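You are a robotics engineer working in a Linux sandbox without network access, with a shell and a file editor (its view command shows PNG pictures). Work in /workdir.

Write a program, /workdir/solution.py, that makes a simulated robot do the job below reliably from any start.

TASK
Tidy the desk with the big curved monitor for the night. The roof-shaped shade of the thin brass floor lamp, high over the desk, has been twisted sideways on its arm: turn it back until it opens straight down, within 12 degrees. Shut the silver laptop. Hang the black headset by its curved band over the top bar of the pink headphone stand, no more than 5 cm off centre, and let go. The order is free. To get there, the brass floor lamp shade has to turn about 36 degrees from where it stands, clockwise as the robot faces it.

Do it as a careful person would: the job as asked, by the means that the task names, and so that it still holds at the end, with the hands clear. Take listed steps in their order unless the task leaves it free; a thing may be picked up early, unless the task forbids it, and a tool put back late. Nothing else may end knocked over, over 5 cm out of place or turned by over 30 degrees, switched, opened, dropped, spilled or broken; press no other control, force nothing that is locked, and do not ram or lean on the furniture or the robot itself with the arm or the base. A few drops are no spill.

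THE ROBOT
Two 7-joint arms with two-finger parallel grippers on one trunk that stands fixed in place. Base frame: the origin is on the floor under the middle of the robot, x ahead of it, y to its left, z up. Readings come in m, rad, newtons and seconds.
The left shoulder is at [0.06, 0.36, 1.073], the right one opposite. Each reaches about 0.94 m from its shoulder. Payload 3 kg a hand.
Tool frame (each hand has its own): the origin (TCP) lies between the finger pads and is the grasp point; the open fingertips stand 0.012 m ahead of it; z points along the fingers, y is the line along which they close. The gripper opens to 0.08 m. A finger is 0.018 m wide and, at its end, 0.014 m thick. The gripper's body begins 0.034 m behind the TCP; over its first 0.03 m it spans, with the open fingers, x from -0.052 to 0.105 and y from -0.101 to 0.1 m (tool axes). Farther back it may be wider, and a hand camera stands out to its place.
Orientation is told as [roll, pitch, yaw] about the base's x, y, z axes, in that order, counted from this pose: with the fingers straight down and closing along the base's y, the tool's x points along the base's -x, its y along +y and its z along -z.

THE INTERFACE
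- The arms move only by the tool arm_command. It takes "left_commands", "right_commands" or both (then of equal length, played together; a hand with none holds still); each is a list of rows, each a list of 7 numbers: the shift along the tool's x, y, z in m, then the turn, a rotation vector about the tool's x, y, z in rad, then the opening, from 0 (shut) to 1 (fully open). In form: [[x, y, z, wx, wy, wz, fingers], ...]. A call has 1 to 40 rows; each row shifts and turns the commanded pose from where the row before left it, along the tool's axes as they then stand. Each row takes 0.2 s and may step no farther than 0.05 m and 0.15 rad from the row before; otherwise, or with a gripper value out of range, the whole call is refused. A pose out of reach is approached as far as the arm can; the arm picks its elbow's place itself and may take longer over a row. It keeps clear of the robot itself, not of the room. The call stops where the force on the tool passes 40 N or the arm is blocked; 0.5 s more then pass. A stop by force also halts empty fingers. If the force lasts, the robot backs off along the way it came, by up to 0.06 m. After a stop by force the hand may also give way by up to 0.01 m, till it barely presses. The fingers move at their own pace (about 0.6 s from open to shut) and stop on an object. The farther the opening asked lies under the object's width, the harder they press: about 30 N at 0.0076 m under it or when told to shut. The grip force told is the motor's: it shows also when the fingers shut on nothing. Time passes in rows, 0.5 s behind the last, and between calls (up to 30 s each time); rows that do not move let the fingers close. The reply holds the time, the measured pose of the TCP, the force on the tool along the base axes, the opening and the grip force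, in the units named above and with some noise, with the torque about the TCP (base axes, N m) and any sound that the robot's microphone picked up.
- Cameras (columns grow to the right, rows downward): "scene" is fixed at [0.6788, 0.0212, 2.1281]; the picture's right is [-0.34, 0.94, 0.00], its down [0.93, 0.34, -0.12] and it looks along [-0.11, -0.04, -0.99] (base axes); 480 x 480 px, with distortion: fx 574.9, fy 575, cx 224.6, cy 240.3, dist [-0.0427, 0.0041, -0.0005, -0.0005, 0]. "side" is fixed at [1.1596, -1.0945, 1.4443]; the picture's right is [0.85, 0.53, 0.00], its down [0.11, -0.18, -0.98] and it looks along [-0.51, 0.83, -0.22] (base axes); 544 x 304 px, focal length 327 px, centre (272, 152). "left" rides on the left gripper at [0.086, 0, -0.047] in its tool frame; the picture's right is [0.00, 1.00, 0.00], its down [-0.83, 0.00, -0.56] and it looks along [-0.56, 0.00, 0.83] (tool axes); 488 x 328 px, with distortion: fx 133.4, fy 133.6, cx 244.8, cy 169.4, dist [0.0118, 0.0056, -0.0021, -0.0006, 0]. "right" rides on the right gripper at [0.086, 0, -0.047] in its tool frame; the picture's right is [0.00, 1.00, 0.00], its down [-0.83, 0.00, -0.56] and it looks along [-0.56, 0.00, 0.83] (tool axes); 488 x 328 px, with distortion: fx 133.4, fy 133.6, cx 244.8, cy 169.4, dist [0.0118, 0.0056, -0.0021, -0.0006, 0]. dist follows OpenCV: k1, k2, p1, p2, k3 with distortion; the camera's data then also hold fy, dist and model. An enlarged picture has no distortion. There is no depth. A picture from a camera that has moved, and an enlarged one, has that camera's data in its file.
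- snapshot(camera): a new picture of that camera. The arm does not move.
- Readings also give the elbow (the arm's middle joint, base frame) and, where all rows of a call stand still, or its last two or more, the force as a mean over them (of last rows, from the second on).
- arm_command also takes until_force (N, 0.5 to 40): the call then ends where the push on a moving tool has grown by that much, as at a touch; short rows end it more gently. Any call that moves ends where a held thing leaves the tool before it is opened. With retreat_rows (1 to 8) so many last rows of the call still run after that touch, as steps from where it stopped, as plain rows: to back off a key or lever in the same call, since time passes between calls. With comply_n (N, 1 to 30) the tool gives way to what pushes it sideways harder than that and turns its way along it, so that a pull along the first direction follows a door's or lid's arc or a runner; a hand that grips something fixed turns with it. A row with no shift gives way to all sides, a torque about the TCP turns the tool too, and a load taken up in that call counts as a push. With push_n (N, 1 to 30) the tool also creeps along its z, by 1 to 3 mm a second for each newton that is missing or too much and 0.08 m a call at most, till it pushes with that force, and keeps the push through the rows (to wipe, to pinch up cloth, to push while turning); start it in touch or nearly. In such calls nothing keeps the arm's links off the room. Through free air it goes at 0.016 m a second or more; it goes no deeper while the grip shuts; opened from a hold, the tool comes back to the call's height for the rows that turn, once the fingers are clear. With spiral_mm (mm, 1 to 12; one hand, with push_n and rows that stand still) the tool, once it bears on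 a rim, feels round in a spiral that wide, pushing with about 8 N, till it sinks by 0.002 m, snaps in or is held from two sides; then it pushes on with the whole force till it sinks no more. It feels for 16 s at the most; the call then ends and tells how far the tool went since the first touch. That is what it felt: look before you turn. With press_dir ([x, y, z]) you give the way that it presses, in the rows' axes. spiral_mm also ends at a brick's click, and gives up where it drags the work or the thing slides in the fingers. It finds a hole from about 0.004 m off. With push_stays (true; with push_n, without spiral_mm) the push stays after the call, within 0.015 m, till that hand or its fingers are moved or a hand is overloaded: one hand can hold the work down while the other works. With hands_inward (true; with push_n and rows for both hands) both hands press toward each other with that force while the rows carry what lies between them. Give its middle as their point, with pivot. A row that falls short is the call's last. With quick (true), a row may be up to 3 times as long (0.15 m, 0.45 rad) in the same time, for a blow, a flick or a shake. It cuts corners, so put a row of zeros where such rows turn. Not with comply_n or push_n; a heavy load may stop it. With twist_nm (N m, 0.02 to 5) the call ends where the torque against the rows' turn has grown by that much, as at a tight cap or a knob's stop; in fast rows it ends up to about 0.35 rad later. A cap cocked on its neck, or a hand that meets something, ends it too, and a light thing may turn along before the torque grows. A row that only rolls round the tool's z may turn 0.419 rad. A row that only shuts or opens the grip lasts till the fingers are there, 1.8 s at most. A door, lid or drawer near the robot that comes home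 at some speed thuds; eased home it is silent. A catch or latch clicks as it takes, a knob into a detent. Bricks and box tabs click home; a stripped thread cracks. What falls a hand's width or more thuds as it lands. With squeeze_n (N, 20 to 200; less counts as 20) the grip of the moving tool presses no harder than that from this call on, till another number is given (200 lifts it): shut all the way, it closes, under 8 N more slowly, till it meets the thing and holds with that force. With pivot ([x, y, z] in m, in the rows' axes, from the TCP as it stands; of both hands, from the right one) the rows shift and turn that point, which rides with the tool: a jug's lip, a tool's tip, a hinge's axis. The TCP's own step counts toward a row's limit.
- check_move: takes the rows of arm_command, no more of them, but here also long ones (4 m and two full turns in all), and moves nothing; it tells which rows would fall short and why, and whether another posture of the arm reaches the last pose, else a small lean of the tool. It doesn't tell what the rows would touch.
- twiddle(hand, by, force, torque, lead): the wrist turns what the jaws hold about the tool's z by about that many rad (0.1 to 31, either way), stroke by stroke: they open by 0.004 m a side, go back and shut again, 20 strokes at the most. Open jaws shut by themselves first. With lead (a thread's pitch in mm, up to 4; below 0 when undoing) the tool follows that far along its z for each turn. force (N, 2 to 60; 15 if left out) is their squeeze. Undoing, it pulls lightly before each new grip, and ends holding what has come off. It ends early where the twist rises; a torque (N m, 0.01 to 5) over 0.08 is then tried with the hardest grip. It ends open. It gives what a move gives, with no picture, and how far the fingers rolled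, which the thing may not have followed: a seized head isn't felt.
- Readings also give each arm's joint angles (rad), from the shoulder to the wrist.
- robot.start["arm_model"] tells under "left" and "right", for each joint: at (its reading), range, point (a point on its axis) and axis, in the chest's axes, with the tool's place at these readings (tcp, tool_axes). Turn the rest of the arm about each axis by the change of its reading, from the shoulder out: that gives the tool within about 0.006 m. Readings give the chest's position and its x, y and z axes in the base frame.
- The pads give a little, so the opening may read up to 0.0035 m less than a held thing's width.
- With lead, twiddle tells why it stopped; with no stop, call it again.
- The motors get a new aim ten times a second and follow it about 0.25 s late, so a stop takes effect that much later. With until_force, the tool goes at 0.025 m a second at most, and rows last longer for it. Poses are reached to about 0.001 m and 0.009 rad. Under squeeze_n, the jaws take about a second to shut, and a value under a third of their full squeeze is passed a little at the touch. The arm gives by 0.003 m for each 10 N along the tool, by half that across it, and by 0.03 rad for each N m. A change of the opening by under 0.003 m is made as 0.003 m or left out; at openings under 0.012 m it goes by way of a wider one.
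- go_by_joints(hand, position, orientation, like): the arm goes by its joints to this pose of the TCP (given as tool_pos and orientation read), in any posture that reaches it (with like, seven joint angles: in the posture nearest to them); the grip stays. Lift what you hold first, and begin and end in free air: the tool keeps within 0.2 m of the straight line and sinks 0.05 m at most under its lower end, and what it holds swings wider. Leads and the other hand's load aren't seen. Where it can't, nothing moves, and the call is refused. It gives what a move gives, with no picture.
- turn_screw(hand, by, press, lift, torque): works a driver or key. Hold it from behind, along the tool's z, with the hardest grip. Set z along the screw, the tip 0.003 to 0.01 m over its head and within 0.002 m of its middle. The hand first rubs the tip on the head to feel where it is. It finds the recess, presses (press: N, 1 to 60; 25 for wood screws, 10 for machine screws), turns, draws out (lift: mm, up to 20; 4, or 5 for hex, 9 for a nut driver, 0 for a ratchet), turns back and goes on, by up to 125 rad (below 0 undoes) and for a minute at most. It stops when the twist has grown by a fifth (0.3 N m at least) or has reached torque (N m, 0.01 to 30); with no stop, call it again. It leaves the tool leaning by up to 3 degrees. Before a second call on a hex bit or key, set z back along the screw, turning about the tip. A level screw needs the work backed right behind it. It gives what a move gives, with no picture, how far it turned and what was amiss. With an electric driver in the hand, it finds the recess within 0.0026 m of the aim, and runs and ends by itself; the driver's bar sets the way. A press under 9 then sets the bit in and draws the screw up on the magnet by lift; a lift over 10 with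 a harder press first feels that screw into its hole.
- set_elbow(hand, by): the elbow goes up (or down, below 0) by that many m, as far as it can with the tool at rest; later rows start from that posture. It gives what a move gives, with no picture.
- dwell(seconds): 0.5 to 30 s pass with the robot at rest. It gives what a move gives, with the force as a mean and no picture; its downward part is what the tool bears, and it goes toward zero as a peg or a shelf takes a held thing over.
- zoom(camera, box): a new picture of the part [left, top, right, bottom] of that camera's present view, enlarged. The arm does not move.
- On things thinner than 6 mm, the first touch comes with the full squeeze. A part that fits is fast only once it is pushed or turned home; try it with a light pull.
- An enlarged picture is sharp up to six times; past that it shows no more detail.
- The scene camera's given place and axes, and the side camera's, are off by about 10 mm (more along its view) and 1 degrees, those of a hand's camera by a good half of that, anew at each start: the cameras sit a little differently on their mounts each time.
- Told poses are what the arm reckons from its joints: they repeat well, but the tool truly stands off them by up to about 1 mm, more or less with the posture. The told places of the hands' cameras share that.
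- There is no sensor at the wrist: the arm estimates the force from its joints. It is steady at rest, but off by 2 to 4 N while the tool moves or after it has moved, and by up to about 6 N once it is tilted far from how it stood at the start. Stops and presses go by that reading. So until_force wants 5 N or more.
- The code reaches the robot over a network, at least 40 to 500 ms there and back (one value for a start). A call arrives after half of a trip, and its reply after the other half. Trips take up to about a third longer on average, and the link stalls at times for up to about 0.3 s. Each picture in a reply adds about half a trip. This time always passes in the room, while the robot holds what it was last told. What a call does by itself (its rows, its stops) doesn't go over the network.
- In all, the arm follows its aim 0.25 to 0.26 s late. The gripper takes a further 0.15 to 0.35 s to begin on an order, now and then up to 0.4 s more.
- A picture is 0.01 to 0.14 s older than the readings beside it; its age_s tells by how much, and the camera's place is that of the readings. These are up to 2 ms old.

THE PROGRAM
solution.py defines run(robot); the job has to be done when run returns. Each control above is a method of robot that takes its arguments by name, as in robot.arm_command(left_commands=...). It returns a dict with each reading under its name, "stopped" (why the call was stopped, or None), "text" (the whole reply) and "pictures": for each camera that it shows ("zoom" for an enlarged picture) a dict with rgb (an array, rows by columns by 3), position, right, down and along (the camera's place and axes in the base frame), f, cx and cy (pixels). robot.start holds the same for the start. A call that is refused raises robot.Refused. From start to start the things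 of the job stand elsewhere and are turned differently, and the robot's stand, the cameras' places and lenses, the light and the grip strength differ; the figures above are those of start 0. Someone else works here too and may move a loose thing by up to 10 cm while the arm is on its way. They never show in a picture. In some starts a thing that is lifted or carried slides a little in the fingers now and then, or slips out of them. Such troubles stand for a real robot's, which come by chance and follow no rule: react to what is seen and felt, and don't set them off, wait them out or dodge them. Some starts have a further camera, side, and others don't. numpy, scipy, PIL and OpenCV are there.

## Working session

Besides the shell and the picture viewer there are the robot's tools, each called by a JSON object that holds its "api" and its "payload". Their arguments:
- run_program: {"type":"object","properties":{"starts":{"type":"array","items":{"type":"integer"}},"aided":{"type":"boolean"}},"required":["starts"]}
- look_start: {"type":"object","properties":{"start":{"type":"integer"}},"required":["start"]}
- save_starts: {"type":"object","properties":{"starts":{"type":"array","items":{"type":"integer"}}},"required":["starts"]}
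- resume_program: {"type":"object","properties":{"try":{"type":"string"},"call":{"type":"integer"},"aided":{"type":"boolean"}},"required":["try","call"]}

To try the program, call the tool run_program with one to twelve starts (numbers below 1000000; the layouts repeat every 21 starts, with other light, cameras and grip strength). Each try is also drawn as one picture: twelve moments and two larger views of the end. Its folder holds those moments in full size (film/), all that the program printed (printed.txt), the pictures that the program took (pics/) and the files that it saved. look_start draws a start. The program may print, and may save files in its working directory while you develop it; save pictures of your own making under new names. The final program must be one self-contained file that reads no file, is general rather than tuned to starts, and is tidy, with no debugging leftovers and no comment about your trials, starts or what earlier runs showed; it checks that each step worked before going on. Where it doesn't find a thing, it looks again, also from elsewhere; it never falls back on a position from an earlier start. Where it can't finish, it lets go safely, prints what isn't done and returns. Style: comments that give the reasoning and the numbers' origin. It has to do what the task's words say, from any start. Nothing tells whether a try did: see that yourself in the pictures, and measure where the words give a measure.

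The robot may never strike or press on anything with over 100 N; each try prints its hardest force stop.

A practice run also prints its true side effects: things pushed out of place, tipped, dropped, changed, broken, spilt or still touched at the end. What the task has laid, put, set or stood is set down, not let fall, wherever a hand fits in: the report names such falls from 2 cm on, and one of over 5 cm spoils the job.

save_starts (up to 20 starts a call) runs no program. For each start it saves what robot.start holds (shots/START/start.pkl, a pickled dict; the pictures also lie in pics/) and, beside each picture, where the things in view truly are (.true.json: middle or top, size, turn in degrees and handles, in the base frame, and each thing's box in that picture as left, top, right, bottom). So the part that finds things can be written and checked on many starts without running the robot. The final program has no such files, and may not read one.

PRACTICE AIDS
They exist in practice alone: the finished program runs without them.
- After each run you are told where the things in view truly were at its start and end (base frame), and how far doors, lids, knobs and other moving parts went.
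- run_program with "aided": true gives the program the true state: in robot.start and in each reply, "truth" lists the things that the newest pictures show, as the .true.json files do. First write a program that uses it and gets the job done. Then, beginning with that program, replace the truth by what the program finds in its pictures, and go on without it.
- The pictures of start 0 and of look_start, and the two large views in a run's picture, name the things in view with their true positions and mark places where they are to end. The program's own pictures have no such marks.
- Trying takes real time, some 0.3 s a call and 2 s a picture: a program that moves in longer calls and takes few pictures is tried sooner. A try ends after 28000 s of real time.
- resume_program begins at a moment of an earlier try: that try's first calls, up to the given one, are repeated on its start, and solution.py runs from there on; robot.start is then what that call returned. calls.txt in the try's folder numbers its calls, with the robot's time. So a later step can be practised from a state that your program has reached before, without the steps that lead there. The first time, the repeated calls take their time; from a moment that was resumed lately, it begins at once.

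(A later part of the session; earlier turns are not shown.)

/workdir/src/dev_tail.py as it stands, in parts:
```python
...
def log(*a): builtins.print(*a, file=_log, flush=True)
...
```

{"api": "run_program", "payload": {"starts": [21,20], "aided": true}}

```text
start 21: the program ran to its end; ended at 356 s after 226 calls; force stops 0; side effects: none; picture: runs/014_start21/film.png
truly, at the start (base frame, m): brass floor lamp shade middle [0.711, 0.067, 1.32], turned to -36.0 degrees (shut -40.0, open 40.0); silver laptop lid middle [0.786, -0.242, 0.844], turned to 104.1 degrees (shut 0.0, open 130.0); headset middle [0.417, 0.048, 0.813], turned -9.0 degrees; headphone stand middle [0.528, 0.22, 0.812], turned -90.0 degrees
truly, at the end (base frame, m): brass floor lamp shade middle [0.709, 0.057, 1.322], turned to -0.4 degrees (shut -40.0, open 40.0); silver laptop lid middle [0.66, -0.175, 0.739], turned to -0.0 degrees (shut 0.0, open 130.0); headset middle [0.516, 0.223, 0.827], turned 99.0 degrees; headphone stand middle [0.505, 0.221, 0.811], turned -82.0 degrees
truly, parts that move: brass floor lamp shade turns from -40 (shut) to 40 (open) degrees: -36 at the start, -36.9 to -0.4 on the way, -0.4 at the end; silver laptop lid turns from 0 (shut) to 130 (open) degrees: 104.1 at the start, -0 to 106.4 on the way, -0 at the end; brass floor lamp switch turns from -12 (shut) to 12 (open) degrees: -12 at the start, -12 to -12 on the way, -12 at the end; silver laptop power button slides from 0 (shut) to 2 (open) mm: -0 at the start, -0 to -0 on the way, -0 at the end; mist diffuser mist button slides from 0 (shut) to 2 (open) mm: -0 at the start, -0 to -0 on the way, -0 at the end; mist diffuser lid turns from 0 (shut) to 100 (open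) degrees: -0 at the start, -0 to -0 on the way, -0 at the end
Hanging the headset: the left hand was stopped: stopped in row 16 (left hand): the held thing left the tool; the commanded pose is now the measured one
Hanging the headset: the headset is no longer where it was
Hanging the headset: the headset is no longer where it was
Done.

start 20: the program ran to its end; ended at 178 s after 123 calls; force stops 0; side effects: none; picture: runs/014_start20/film.png
truly, at the start (base frame, m): brass floor lamp shade middle [0.661, 0.017, 1.32], turned to -36.0 degrees (shut -40.0, open 40.0); silver laptop lid middle [0.735, -0.292, 0.844], turned to 104.1 degrees (shut 0.0, open 130.0); headset middle [0.45, -0.01, 0.813], turned 180.0 degrees; headphone stand middle [0.478, 0.17, 0.812], turned -90.0 degrees
truly, at the end (base frame, m): brass floor lamp shade middle [0.66, 0.01, 1.322], turned to -0.6 degrees (shut -40.0, open 40.0); silver laptop lid middle [0.61, -0.226, 0.739], turned to -0.0 degrees (shut 0.0, open 130.0); headset middle [0.488, 0.169, 0.828], turned -90.0 degrees; headphone stand middle [0.478, 0.17, 0.812], turned -90.0 degrees
truly, parts that move: brass floor lamp shade turns from -40 (shut) to 40 (open) degrees: -36 at the start, -36.1 to -0.6 on the way, -0.6 at the end; silver laptop lid turns from 0 (shut) to 130 (open) degrees: 104.1 at the start, -0 to 104.6 on the way, -0 at the end; brass floor lamp switch turns from -12 (shut) to 12 (open) degrees: -12 at the start, -12 to -12 on the way, -12 at the end; silver laptop power button slides from 0 (shut) to 2 (open) mm: -0 at the start, -0 to -0 on the way, -0 at the end; mist diffuser mist button slides from 0 (shut) to 2 (open) mm: -0 at the start, -0 to -0 on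 the way, -0 at the end; mist diffuser lid turns from 0 (shut) to 100 (open) degrees: -0 at the start, -0 to -0 on the way, -0 at the end
Done.
```

```bash
cd /workdir && cat > lg.sh <<'EOF'
#!/bin/bash
# compact log view
sed -E 's/ q \[[^]]*\] E \[[^]]*\]//; s/\.0\b//g; s/, / /g; s/stopped in row ([0-9]+) \((left|right) hand\): the force on the tool changed.*/TOUCH r\1/' $1/log.txt | cut -c1-${2:-200}
EOF
chmod +x lg.sh; ./lg.sh runs/014_start21 190 | sed -n 14,190p
```

```text
FIT STAND [14 16 18] [0.96 0.91 0.92] err [-0.3 0.7 0.7 0.2 -0.1 0.6 0]  moved [2.6 5.2 0.3 0.2 -0.1 -2.8 0] mounts [6.5 6.7 -1.1 3.4 -4.4 -2.7 0 0 0 0 0 0]
  #19 L 9 {} t 23.9 [0.3004 0.2184 1.3499] [1 0 0] F [-0.6 -0.7 -0.8] gap 0.08  
  #20 L 1 {} t 24.6 [0.3012 0.2195 1.35] [0 0 0] F [-0.7 -1.8 -1.1] gap 0.08  
  #21 R 1 {} t 25.4 [0.2997 -0.4192 1.3498] [-0 0 0] F [-0.3 0 1.5] gap 0.08  
SEARCH HEADSET [22 23] [0.63 0.96] err [2.5 3.3 -0.4 -0.3 -0.1 -0.1 0] ('tilt' 0) pose [419.8 51.3 761.6 -0.3 -0.1 80.9 0] 2.5s
  #24 L 8 {} t 30.2 [0.405 0.051 1.1201] [-0 10 0] F [0 1.9 -1.6] gap 0.08  
  #26 L 9 {} t 32.6 [0.401 0.1058 1.1138] [-0 2 -70] F [-1.1 -2.3 -2.4] gap 0.08  
FIT HEADSET [25 27] [0.97 0.91] err [0.7 0.1 -0.8 -0.1 -0.1 0.1 0] ('tilt' 0) moved [-2 -3.2 -0.4 0.2 -0 0.1 0] mounts [7.1 6.8 -1.5 3.6 -7 -1.5 0 0 0 0 0 0]
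  #28 L 5 {} t 34.4 [0.414 0.0196 0.9702] [0 -0 -99] F [-0.8 -0.1 -0.4] gap 0.0363  
CONFIRM HEADSET [29] [0.89] err [-0.1 -0.3 -1.1 0.1 0 -0 0] ('tilt' 0) pose [417 47.7 760.9 0.1 0 -99.1 0] 0.0s
  #30 L 3 {} t 35.6 [0.4131 0.02 0.9282] [0 -0 -99] F [-1.2 -0.8 -0.9] gap 0.0363  
CONFIRM HEADSET [31] [0.82] err [-0.2 0.4 -1.3 0.1 0.1 0.1 0] ('tilt' 0) pose [417 48.4 760.7 0.1 0.1 -98.9 0] 0.0s
  #32 L 12 {'until_force': 8} t 38.7 [0.4116 0.0208 0.8876] [0 0 -99] F [-0.3 0 1.1] gap 0.0363  
  #33 L 1 {'squeeze_n': 200} t 40 [0.4117 0.0208 0.8876] [0 0 -99] F [-0.4 -0.1 1.1] gap 0.0161  
CONFIRM LOOSE_HEADSET [34] [0.75] err [-0.3 0.5 -2.5 0.2 -0.5 -0.2 0] ('tilt' 0) pose [415.8 48.1 759.5 0.2 -0.5 -99.2 0] 0.1s
    truth headset [0.416 0.048 0.813] -> [0.433 0.045 0.827] -9 10
  #35 L 7 {} t 42.2 [0.4417 0.0164 0.901] [-10 0 -99] F [-1.8 -0.3 -3.9] gap 0.0161  
CONFIRM LOOSE_HEADSET [36] [0.77] err [-1 1.6 -2.1 -9.8 -0.4 0.2 0] ('tilt' 10) pose [423.4 47.6 774.7 -9.8 -0.4 -98.8 0] 0.1s
    truth headset [0.433 0.045 0.827] -> [0.525 0.13 0.778] 46 68
  #37 L 22 {} t 46 [0.5039 0.0617 0.9158] [-3 3 -30] F [-2.1 0.3 -2] gap 0 stopped in row 16 (left hand): the held thing left the tool; the commanded pose is now the 
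    SHORT 0.0337 0.531
    truth headset [0.525 0.13 0.778] -> [0.527 0.132 0.777] 46 70
  #38 L 1 {} t 47.2 [0.5038 0.0618 0.9157] [-3 3 -30] F [-2.2 0.4 -2.1] gap 0.0161  
  #39 L 3 {} t 48.3 [0.5076 0.0631 0.9706] [-3 3 -30] F [0.8 -0.7 -3.4] gap 0.0161  
PRINT Hanging the headset: the left hand was stopped: stopped in row 16 (left hand): the held thing left the tool; the commanded pose is now the measured one
  #40 L 12 {} t 51.3 [0.3001 0.2194 1.3492] [0 0 -0] F [0.5 -1.2 -3.2] gap 0.08  
  #41 L 1 {} t 52 [0.2998 0.2202 1.3506] [0 -0 0] F [-0.3 -0.2 -3.5] gap 0.08  
  #42 R 1 {} t 52.8 [0.2999 -0.4205 1.3497] [-0 0 0] F [0.5 0.5 0.8] gap 0.08  
SEARCH STAND [43 44] [0.58 0.5 ] err [-1.7 -3.5 0.3 0.1 0.1 -26.7 0]  pose [529.7 217.5 721.3 0.1 0.1 -24.7 0] 1.1s
  #45 L 8 {} t 56.2 [0.4365 0.1533 1.0759] [0 -11 35] F [-1.3 -0.9 0] gap 0.08  
  #47 L 5 {} t 57.8 [0.4697 0.2168 1.0941] [-0 -1 -0] F [-0.1 -1 -1.6] gap 0.08  
  #49 L 9 {} t 60.2 [0.4956 0.3132 1.0595] [-0 -11 -70] F [0.6 -1.2 -1.6] gap 0.08  
FIT STAND [46 48 50] [0.9  0.95 0.87] err [0.1 0.6 0.7 0.1 -0.2 0.1 0]  moved [1.8 4.1 0.4 0 -0.3 26.8 0] mounts [7.2 6.8 -0.7 3.4 -7.4 -1.4 0 0 0 0 0 0]
  #51 L 10 {} t 62.9 [0.2991 0.2182 1.3497] [0 -0 1] F [0 0 -2.8] gap 0.08  
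  #52 L 1 {} t 63.7 [0.3003 0.2195 1.3505] [0 -0 -0] F [-0.2 -1.7 -1.8] gap 0.08  
  #53 R 1 {} t 64.4 [0.3 -0.4204 1.3497] [-0 0 0] F [-1.7 -1.1 1.3] gap 0.08  
SEARCH HEADSET [54 55] [0.41 0.53] err [-32.3 -32.6 35.9 -2.6 -0.1 0.1 0] ('tilt' 70) pose [496.2 101.1 762 -2.6 -0.1 136.1 0] 2.7s
SEARCH LOOSE_HEADSET [54 55] [0.71 0.93] err [3.3 3.2 -5.1 70.3 0.1 0.1 0] ('tilt' 70) pose [497.1 100.6 754.6 70.3 0.1 136.1 0] 18.9s
  #56 L 9 {} t 88.5 [0.4556 0.1193 1.0614] [-0 2 0] F [0 0.4 -0.6] gap 0.08  
  #58 L 9 {} t 91 [0.4891 0.193 1.0578] [0 -2 -70] F [0 -1 -0.3] gap 0.08  
FIT LOOSE_HEADSET [57 59] [0.6  0.49] err [2.6 1.1 -8.2 77.6 0 0.1 0] ('tilt' 70) moved [-2 -3.4 3.2 7.4 -0.1 -0.1 0] mounts [7.2 6.8 -0.7 3.4 -7.4 -1.4 0 0 0 0 0 0]
  #60 L 4 {} t 93 [0.5855 0.1937 0.969] [0 0 -44] F [-1.8 -0.8 -1.5] gap 0.0363  
CONFIRM HEADSET [61] [0.48] err [0.8 -0.5 -6.8 -75.8 -0.3 0.3 0] ('tilt' 70) pose [493.7 95.7 757.7 -75.8 -0.3 -43.7 0] 0.0s
  #62 L 1 {} t 94.1 [0.5855 0.1936 0.9691] [0 0 -44] F [-1.8 -0.7 -1.6] gap 0.0524  
  #63 L 1 {} t 94.8 [0.5856 0.1932 0.9704] [0 0 -44] F [-0.2 -2.1 -1.6] gap 0.0524  
PRINT Hanging the headset: the headset is no longer where it was
  #64 L 12 {} t 97.8 [0.3001 0.2197 1.3499] [-0 0 -0] F [2.1 0.7 -1.3] gap 0.08  
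  #65 L 1 {} t 98.5 [0.3001 0.2197 1.3502] [0 0 0] F [1 -0.3 -3] gap 0.08  
  #66 R 1 {} t 99.2 [0.3005 -0.4201 1.3502] [0 -0 -0] F [0.9 -1.8 0.3] gap 0.08  
SEARCH STAND [67 68] [0.7  0.52] err [-0.5 -4.8 0.2 0.2 0.1 -34 0]  pose [530.9 216.2 721.2 0.2 0.1 -32 0] 1.1s
  #69 L 8 {} t 102.8 [0.4386 0.1516 1.0768] [0 -11 35] F [-1 -0.6 -1.6] gap 0.08  
  #71 L 5 {} t 104.4 [0.4708 0.2167 1.0926] [-0 -0 0] F [-2.3 -1.3 -1.4] gap 0.08  
  #73 L 9 {} t 107 [0.4973 0.3115 1.0609] [0 -11 -70] F [-0.5 -0.2 -0.5] gap 0.08  
FIT STAND [70 72 74] [0.93 0.94 0.82] err [-0.3 0.6 0.5 0.1 -0.2 0.2 0]  moved [0.2 5.4 0.3 -0.1 -0.3 34.2 0] mounts [7.4 6.6 -0.3 3.5 -8.2 -0.9 0 0 0 0 0 0]
  #75 L 10 {} t 109.9 [0.2998 0.2209 1.3494] [0 0 0] F [-0.5 -1.2 -1.7] gap 0.08  
  #76 L 1 {} t 110.6 [0.2999 0.2196 1.3504] [-0 -0 0] F [0.2 -1.2 -1.5] gap 0.08  
  #77 R 1 {} t 111.4 [0.3 -0.4195 1.3505] [0 0 0] F [0.2 -0.8 -0.9] gap 0.08  
SEARCH HEADSET [78 79] [0.44 0.51] err [-33.8 -34.6 35.8 -3.7 -0.1 0.3 0] ('tilt' 70) pose [495.5 99.8 761.9 -3.7 -0.1 136.4 0] 2.4s
SEARCH LOOSE_HEADSET [78 79] [0.7  0.95] err [4.4 1.9 -8.2 70.4 -0 0 0] ('tilt' 70) pose [498.1 99.3 751.6 70.4 -0 136 0] 17.7s
  #80 L 9 {} t 134 [0.4575 0.1182 1.059] [0 2 0] F [0 0.4 0] gap 0.08  
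  #82 L 9 {} t 136.4 [0.4902 0.1913 1.0541] [0 -2 -70] F [-1 -1.9 -0.2] gap 0.08  
FIT LOOSE_HEADSET [81 83] [0.61 0.49] err [2.6 0.8 -8.6 77.9 0.1 -0 0] ('tilt' 70) moved [-3.1 -2.3 6.2 7.6 0.1 -0.1 0] mounts [7.4 6.6 -0.3 3.5 -8.2 -0.9 0 0 0 0 0 0]
  #84 L 7 {} t 138.6 [0.5554 0.2109 0.9713] [0 -0 -16] F [-1.7 -0.1 -1.2] gap 0.0363  
CONFIRM HEADSET [85] [0.51] err [1.5 -0.2 -7.9 -76.7 -0.1 -0.1 0] ('tilt' 70) pose [494 96.2 757.3 -76.7 -0.1 -44.1 0] 0.0s
  #86 L 3 {} t 139.8 [0.5541 0.2087 0.9276] [0 0 -17] F [-0.4 -0.5 0] gap 0.0363  
CONFIRM HEADSET [87] [0.49] err [1.8 -0.6 -7 -75.3 -0.1 -0.1 0] ('tilt' 70) pose [494.5 96 757.1 -75.3 -0.1 -44.1 0] 0.0s
  #88 L 1 {} t 140.9 [0.5543 0.2089 0.9275] [-0 0 -17] F [-0.8 -0.3 -0.1] gap 0.0524  
  #89 L 3 {} t 142.1 [0.5541 0.2091 0.9698] [-0 0 -17] F [0.2 -0.4 -2.6] gap 0.0524  
PRINT Hanging the headset: the headset is no longer where it was
  #90 L 12 {} t 145 [0.2996 0.2196 1.3496] [0 -0 -0] F [-0.9 -0.7 -1.8] gap 0.08  
  #91 L 1 {} t 145.8 [0.3002 0.2204 1.3497] [-0 -0 -0] F [-1.4 -2.1 -1.8] gap 0.08  
  #92 R 1 {} t 146.5 [0.2999 -0.4197 1.3496] [-0 0 0] F [0 -1.5 0.3] gap 0.08  
SEARCH STAND [93 94] [0.65 0.54] err [-1.5 5 0.2 -0.1 -0.1 5.4 0]  pose [529.9 226 721.2 -0.1 -0.1 7.4 0] 1.2s
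  #95 L 8 {} t 150.2 [0.4365 0.1619 1.0761] [0 -11 36] F [-0.4 -1 -2.6] gap 0.08  
  #97 L 5 {} t 151.8 [0.4703 0.2262 1.0936] [0 0 -1] F [-1 -1.3 -1] gap 0.08  
  #99 L 9 {} t 154.2 [0.4954 0.3204 1.0597] [-0 -11 -70] F [0 0.1 0] gap 0.08  
FIT STAND [96 98 100] [0.92 0.91 0.84] err [-0.1 0.3 0.3 0.1 -0.2 -0 0]  moved [1.4 -4.7 0 0.2 -0.1 -5.4 0] mounts [7.4 6.6 0.2 4.1 -9.3 -0.6 0 0 0 0 0 0]
  #101 L 10 {} t 157 [0.2987 0.2199 1.3489] [0 -0 0] F [-0.1 -0.3 -1.9] gap 0.08  
  #102 L 1 {} t 157.7 [0.3002 0.2199 1.3508] [-0 -0 0] F [-1.3 -1.8 -2.3] gap 0.08  
  #103 R 1 {} t 158.5 [0.2999 -0.4201 1.3496] [-0 0 -0] F [0.2 -1.2 -0.2] gap 0.08  
SEARCH HEADSET [104 105] [0.44 0.5 ] err [-35.3 -34.3 35.8 -4 -0.1 -0 0] ('tilt' 70) pose [494.1 100.3 761.9 -4 -0.1 136 0] 2.7s
SEARCH LOOSE_HEADSET [104 105] [0.7  0.92] err [2.6 2.6 -6.3 70.2 0.1 0.1 0] ('tilt' 70) pose [496.3 100.1 753.3 70.2 0.1 136.1 0] 19.7s
  #106 L 9 {} t 183.4 [0.4555 0.1191 1.0613] [-0 2 -0] F [-0.6 -1.2 -0.8] gap 0.08  
  #108 L 9 {} t 185.9 [0.4878 0.1918 1.0563] [0 -2 -70] F [-1.7 -1.6 -1.7] gap 0.08  
FIT LOOSE_HEADSET [107 109] [0.62 0.48] err [2.5 0.6 -9.3 78 0.1 -0 0] ('tilt' 70) moved [-1.5 -3.3 3.7 7.8 -0.1 -0.1 0] mounts [7.4 6.6 0.2 4.1 -9.3 -0.6 0 0 0 0 0 0]
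  #110 L 4 {} t 187.5 [0.6055 0.1615 0.9701] [-0 0 -72] F [-1.3 -0.6 -0.3] gap 0.036  
CONFIRM HEADSET [111] [0.75] err [0.4 -1.8 -2.4 -70.5 -0 -0.3 0] ('tilt' 70) pose [493.9 95.8 757.6 -70.5 -0 -44.3 0] 0.1s
  #112 L 3 {} t 188.7 [0.6018 0.1563 0.9279] [-0 -0 -72] F [-1 -1.3 -1] gap 0.036  
CONFIRM HEADSET [113] [0.72] err [-0.1 -0.9 -2.1 -70.3 0 -0.3 0] ('tilt' 70) pose [493.4 96.7 757.8 -70.3 0 -44.3 0] 0.1s
  #114 L 34 {'until_force': 8} t 196.2 [0.6013 0.1576 0.7989] [-0 0 -72] F [-1.2 -0.6 0] gap 0.036  
  #115 L 1 {'squeeze_n': 20} t 197.8 [0.6014 0.1575 0.7989] [-0 0 -72] F [-1.4 -0.7 -0.2] gap 0.0167  
    truth headset [0.527 0.132 0.777] -> [0.496 0.124 0.84] 31 26
    truth headphone stand [0.529 0.221 0.812] -> [0.505 0.221 0.811] -82 0
  #116 L 13 {} t 200.9 [0.5363 0.121 0.9045] [0 0 -72] F [-0.8 -0.5 -4.1] gap 0.0158  
CONFIRM LOOSE_HEADSET [117] [0.74] err [-1.8 -0.9 -2.4 -24.5 -7.6 3.6 0] ('tilt' 26) pose [481.3 106 791.6 -24.5 -7.6 -55.4 0] 0.3s
    truth headset [0.497 0.124 0.84] -> [0.5 0.118 0.84] 34 24
  #118 L 4 {} t 202.8 [0.5444 0.1083 0.9013] [-2 7 -72] F [-0.1 0.9 -3.1] gap 0.0158  
    truth headset [0.5 0.118 0.84] -> [0.501 0.119 0.806] 34 24
  #119 L 18 {'until_force': 6} t 207 [0.5454 0.1092 0.8671] [-2 8 -72] F [-1.8 -1.1 -2.5] gap 0.0158  
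  #120 L 1 {} t 208.1 [0.5454 0.1092 0.867] [-2 8 -72] F [-1.2 -0.3 -1.4] gap 0.022  
CONFIRM LOOSE_HEADSET [121] [0.77] err [-1.1 -1.1 -1.6 -23.6 0.4 0.2 0] ('tilt' 23) pose [480.8 105.7 757.7 -23.6 0.4 -55.8 0] 0.0s
    truth headset [0.499 0.118 0.806] -> [0.466 0.096 0.813] 34 2
  #122 L 20 {} t 212.8 [0.4818 0.0722 0.8851] [-0 -0 -56] F [-1.1 -1.1 -1.8] gap 0.022  
CONFIRM LOOSE_HEADSET [123] [0.71] err [-0.4 -0.9 -3.5 2.3 0.5 0.4 0] ('tilt' 2) pose [467.1 96.6 758.5 2.3 0.5 -55.6 0] 0.1s
  #124 L 1 {} t 213.8 [0.48 0.0702 0.885] [0 0 -55] F [1 -0.7 -2.6] gap 0.022  
  #125 L 1 {'squeeze_n': 200} t 214.9 [0.4797 0.0699 0.885] [0 0 -55] F [1.1 -0.3 -2.2] gap 0.0161  
CONFIRM LOOSE_HEADSET [126] [0.7] err [-0.5 -1.7 -3.5 2.6 0.9 0.6 0] ('tilt' 2) pose [466.9 96.2 758.5 2.6 0.9 -55.4 0] 0.2s
    truth headset [0.466 0.096 0.813] -> [0.481 0.107 0.828] 34 8
  #127 L 7 {} t 217.2 [0.5061 0.0886 0.8999] [-10 0 -55] F [-1.9 0.2 -5] gap 0.0161  
CONFIRM LOOSE_HEADSET [128] [0.68] err [-0.7 -2.7 -1.8 -8.9 2.3 0.3 0] ('tilt' 8) pose [472.7 101.6 775.8 -8.9 2.3 -55.7 0] 0.2s
    truth headset [0.481 0.107 0.828] -> [0.482 0.084 0.829] 34 8
  #129 L 4 {} t 218.8 [0.5071 0.0657 0.9001] [-10 0 -55] F [-0.3 0.5 -2.4] gap 0.0161  
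    truth headset [0.482 0.084 0.829] -> [0.504 0.082 0.847] 92 2
  #130 L 13 {} t 221.9 [0.5302 0.082 0.92] [-2 -2 3] F [-0.8 -0.3 -4.3] gap 0.0161  
  #131 R 11 {} t 224.7 [0.4319 -0.1506 1.0852] [0 -36 72] F [-0.5 -2 1.6] gap 0.08  
CONFIRM LOOSE_HEADSET [132 133] [0.81 0.89] err [-0.5 -1.5 -3 0.4 -2.3 0.3 0] ('tilt' 2) pose [505.6 80.9 793.1 0.4 -2.3 1.3 0] 0.3s
CONFIRM STAND [134 135] [0.22 0.15] err [20.5 -3.8 0.3 0.1 -0.2 -17.5 0]  pose [527.9 217.2 721.3 0.1 -0.2 -9.5 0] 0.1s
SEARCH STAND [136 137] [0.87 0.74] err [-2 -1.7 -0.7 0.4 0.4 -0.6 0]  pose [505.4 219.3 720.3 0.4 0.4 7.4 0] 0.3s
CONFIRM STAND [138 139] [0.99 0.8 ] err [-2.3 -0.5 -1.7 0.1 1 0.3 0]  pose [505.1 220.5 719.3 0.1 1 8.3 0] 0.1s
    truth headset [0.504 0.082 0.847] -> [0.496 0.079 0.845] 98 0
  #140 L 2 {} t 227.1 [0.5249 0.0831 0.9175] [-2 1 10] F [0.7 -0.2 -4] gap 0.0161  
  #141 R 1 {} t 227.9 [0.4068 -0.1523 1.0796] [-0 -36 72] F [1.2 -2.1 1.2] gap 0.08  
CONFIRM LOOSE_HEADSET [142 143] [0.76 0.89] err [0 -1.5 -2.6 0 0.3 0.4 0] ('tilt' 0) pose [495.8 77.5 791.4 0 0.3 8.4 0] 0.3s
CONFIRM STAND [144 145] [0.98 0.82] err [-2.6 -0.5 -2.2 -0 1.2 0.4 0]  pose [504.8 220.5 718.8 -0 1.2 8.4 0] 0.1s
    truth headset [0.496 0.079 0.845] -> [0.516 0.183 0.844] 99 0
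  #146 L 6 {} t 230.3 [0.5446 0.1878 0.916] [-2 0 10] F [0.4 0.1 -3.3] gap 0.0161  
CONFIRM LOOSE_HEADSET [147 148] [0.8  0.91] err [-0.9 -2.6 -2.7 -0.2 -0.1 -0.5 0] ('tilt' 0) pose [515.2 181.3 790.3 -0.2 -0.1 8.5 0] 0.3s
CONFIRM STAND [149 150] [0.84 0.82] err [-2.2 -0.8 -2.4 0.1 1.1 0.5 0]  pose [505.2 220.2 718.6 0.1 1.1 8.5 0] 0.1s
    truth headset [0.516 0.183 0.844] -> [0.513 0.223 0.844] 99 0
  #151 L 2 {} t 232 [0.5415 0.2278 0.9163] [-2 0 10] F [-1.1 -1.6 -3.2] gap 0.0161  
CONFIRM LOOSE_HEADSET [152 153] [0.78 0.91] err [-0.4 -1.5 -1.4 -0.1 0.1 -0.2 0] ('tilt' 0) pose [512.5 221.4 791.6 -0.1 0.1 8.8 0] 0.3s
    truth headset [0.513 0.223 0.844] -> [0.514 0.223 0.835] 98 0
  #154 L 2 {} t 233.4 [0.5432 0.2271 0.907] [-2 0 10] F [-0.7 0.7 -2.5] gap 0.0161  
    truth headset [0.514 0.223 0.835] -> [0.515 0.224 0.827] 99 0
  #155 L 7 {'until_force': 6} t 235.4 [0.5432 0.2282 0.8991] [-2 0 10] F [-1.7 -0.8 -3.3] gap 0.0161 TOUCH r6
  #156 L 1 {} t 236.5 [0.5427 0.227 0.8991] [-2 0 10] F [-1 -0.5 -0.2] gap 0.022  
  #157 L 1 {} t 237.7 [0.5427 0.227 0.8991] [-2 0 10] F [-1.2 -0.5 -0.3] gap 0.0499  
  #158 L 4 {} t 239 [0.5426 0.2276 0.9695] [-2 0 10] F [-1.5 -1.4 -1.8] gap 0.0499  
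  #159 R 10 {} t 241.7 [0.2993 -0.4209 1.3494] [0 -0 0] F [-1.5 0.2 1.8] gap 0.08  
  #160 L 5 {} t 243.2 [0.4782 0.2233 1.1294] [0 6 -0] F [0.5 0 -2.2] gap 0.0499  
  #162 L 9 {} t 245.6 [0.4953 0.2771 1.126] [-0 2 -70] F [-0.3 -2.8 -1.6] gap 0.0499  
FIT LOOSE_HEADSET [161 163] [0.8  0.88] err [-1.1 -0.8 -2.8 0.1 -2.2 -0.1 0] ('tilt' 2) moved [2.1 -0.2 -0.9 -0.1 -2 0.4 0] mounts [6.7 6.3 0.1 4.2 -9.8 -0.8 0 0 0 0 0 0]
  #164 L 9 {} t 248.2 [0.3005 0.219 1.3494] [0 0 0] F [-1.4 -1.1 -2] gap 0.08  
  #165 L 1 {} t 248.9 [0.3003 0.2203 1.3508] [0 -0 -0] F [-0.3 -0.5 -2.3] gap 0.08  
  #166 R 1 {} t 249.8 [0.2999 -0.4196 1.3503] [0 0 0] F [-1.3 0.7 1] gap 0.08  
SEARCH LAPTOP [167 168] [0.7 1. ] err [3.9 -0.6 -0.6 0 0 0.3 0.3]  pose [762.9 -228.6 735.4 0 0 -27.8 104.4] 5.1s
  #169 R 15 {} t 258.6 [0.5514 -0.0039 1.0491] [0 -38 -50] F [-2.4 -0.4 0.1] gap 0.08  
  #171 R 5 {} t 260.2 [0.4813 -0.148 1.1278] [0 -26 -15] F [-0.5 -1.3 -0.2] gap 0.08  
  #173 R 6 {} t 262.1 [0.5891 -0.2787 1.1921] [0 -8 25] F [-1.3 -0.4 0.5] gap 0.08  
FIT LAPTOP [170 172 174] [0.88 0.96 0.95] err [1.4 -1.2 -0.9 -0 -0 1.1 -0.1]  moved [-2.5 -0.6 -0.3 -0 -0 0.8 -0.4] mounts [6.7 6.3 0.1 4.2 -9.8 -0.8 -3.4 -4.8 4.4 3.2 7.6 -10.6]
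  #175 R 9 {} t 265.3 [0.8197 -0.2612 0.9883] [-0 0 63] F [0.2 -1.6 1.2] gap 0.04  
CONFIRM LAPTOP [176] [0.85] err [4.1 -1.1 -0.7 -0 -0 1.1 0.8]  pose [763.1 -229.1 735.3 -0 -0 -27 105] 0.0s
  #177 R 4 {'until_force': 12} t 268.7 [0.8141 -0.2562 0.9379] [7 0 63] F [0.8 -0.2 0.8] gap 0.04  
  #178 R 1 {} t 269.9 [0.8131 -0.2553 0.9376] [8 0 63] F [1.3 2.2 1] gap 0.0077  
  #179 R 3 {'push_n': 20} t 271 [0.8131 -0.2553 0.9376] [7 0 63] F [0.2 0.5 18.5] gap 0.0077  
  #180 R 40 {'push_n': 20} t 279.7 [0.6804 -0.1851 0.9253] [-28 -1 63] F [-5.8 1.3 19] gap 0.0053  
  #181 R 12 {'push_n': 20} t 282.6 [0.6452 -0.1666 0.9005] [-39 -1 63] F [-9.8 1.9 19.1] gap 0.005  
  #182 R 1 {} t 284.4 [0.6453 -0.1666 0.9005] [-39 -1 63] F [-1.2 -1.9 -0.6] gap 0.0211  
  #183 R 3 {} t 285.6 [0.6184 -0.1563 0.9298] [-39 0 63] F [0.4 -0.8 -2.9] gap 0.0211  
  #184 R 7 {} t 287.5 [0.6718 -0.1828 0.9199] [0 0 63] F [-0.2 -0.9 1.3] gap 0  
  #185 R 17 {} t 291.5 [0.5935 -0.1408 0.7677] [0 -0 63] F [-1.8 -0.9 6.3] gap 0  
  #186 R 27 {'until_force': 18} t 296.6 [0.5934 -0.1425 0.7538] [-0 0 63] F [-2.2 -1.1 3.2] gap 0 TOUCH r23
  #187 R 4 {} t 297.9 [0.5933 -0.1441 0.8733] [-0 0 63] F [0.1 -1.2 -0.3] gap 0  
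  #188 R 6 {} t 299.7 [0.5718 -0.2549 1.0669] [0 -6 40] F [-1.1 -0.2 0.6] gap 0.08  
  #190 R 8 {} t 301.9 [0.524 -0.1272 1.0547] [-0 -11 -20] F [0.1 -1.5 -0.4] gap 0.08  
FIT COVER [189 191] [0.92 0.79] err [-0.1 0.9 -1.7 -0 -0 1.3 0.2]  moved [-4.2 2 -1 -0 0 0.2 0.1] mounts [6.7 6.3 0.1 4.2 -9.8 -0.8 -4 -4.4 3.5 3.8 8.8 -11.4]
  #192 R 12 {} t 305 [0.3009 -0.4204 1.35] [0 -0 0] F [0.4 -1.7 0.2] gap 0.08  
  #193 L 6 {} t 306.8 [0.3003 0.2197 1.3496] [-0 -45 0] F [-0.9 -2.9 -1.4] gap 0.08  
  #194 R 6 {} t 308.6 [0.2996 -0.4193 1.3505] [-1 -44 0] F [-0.8 -1.1 -1.3] gap 0.08  
  #197 L 6 {} t 310.6 [0.2999 0.2202 1.3511] [0 0 0] F [-2.2 -0.4 -0.6] gap 0.08  
  #198 R 6 {} t 312.4 [0.3006 -0.4202 1.3497] [0 -0 0] F [-0.8 -1.6 0.1] gap 0.08  
SEARCH SHADE [195 196] [0.44 0.57] err [-0.9 2.5 -5.5 2.6 -0.1 1.1 0]  pose [605.1 62.5 1304.5 -33.4 -0.1 1.1 0] 1.6s
  #199 L 8 {} t 316.3 [0.5378 0.198 1.4539] [0 -46 -35] F [-0.7 -1.8 -0.4] gap 0.08  
  #201 L 6 {} t 318.3 [0.4984 0.0082 1.4547] [-0 -46 12] F [-0.8 -2.7 -1.5] gap 0.08  
  #203 L 4 {} t 319.7 [0.474 0.0968 1.3385] [-1 -71 -8] F [-1.2 -2.7 0.1] gap 0.08  
FIT SHADE [200 202 204] [0.57 0.8  0.59] err [1.4 -2.6 -0.7 -0.8 -0.1 0.2 0]  moved [2.3 -5.1 4.9 -3.4 -0 -0.9 0] mounts [6.1 6.7 0.2 4 -12.7 1.8 -4 -4.4 3.5 3.8 8.8 -11.4]
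  #205 L 3 {} t 321.2 [0.5185 0.0905 1.2906] [91 -79 -91] F [0.6 -4.4 -1] gap 0.04  
```

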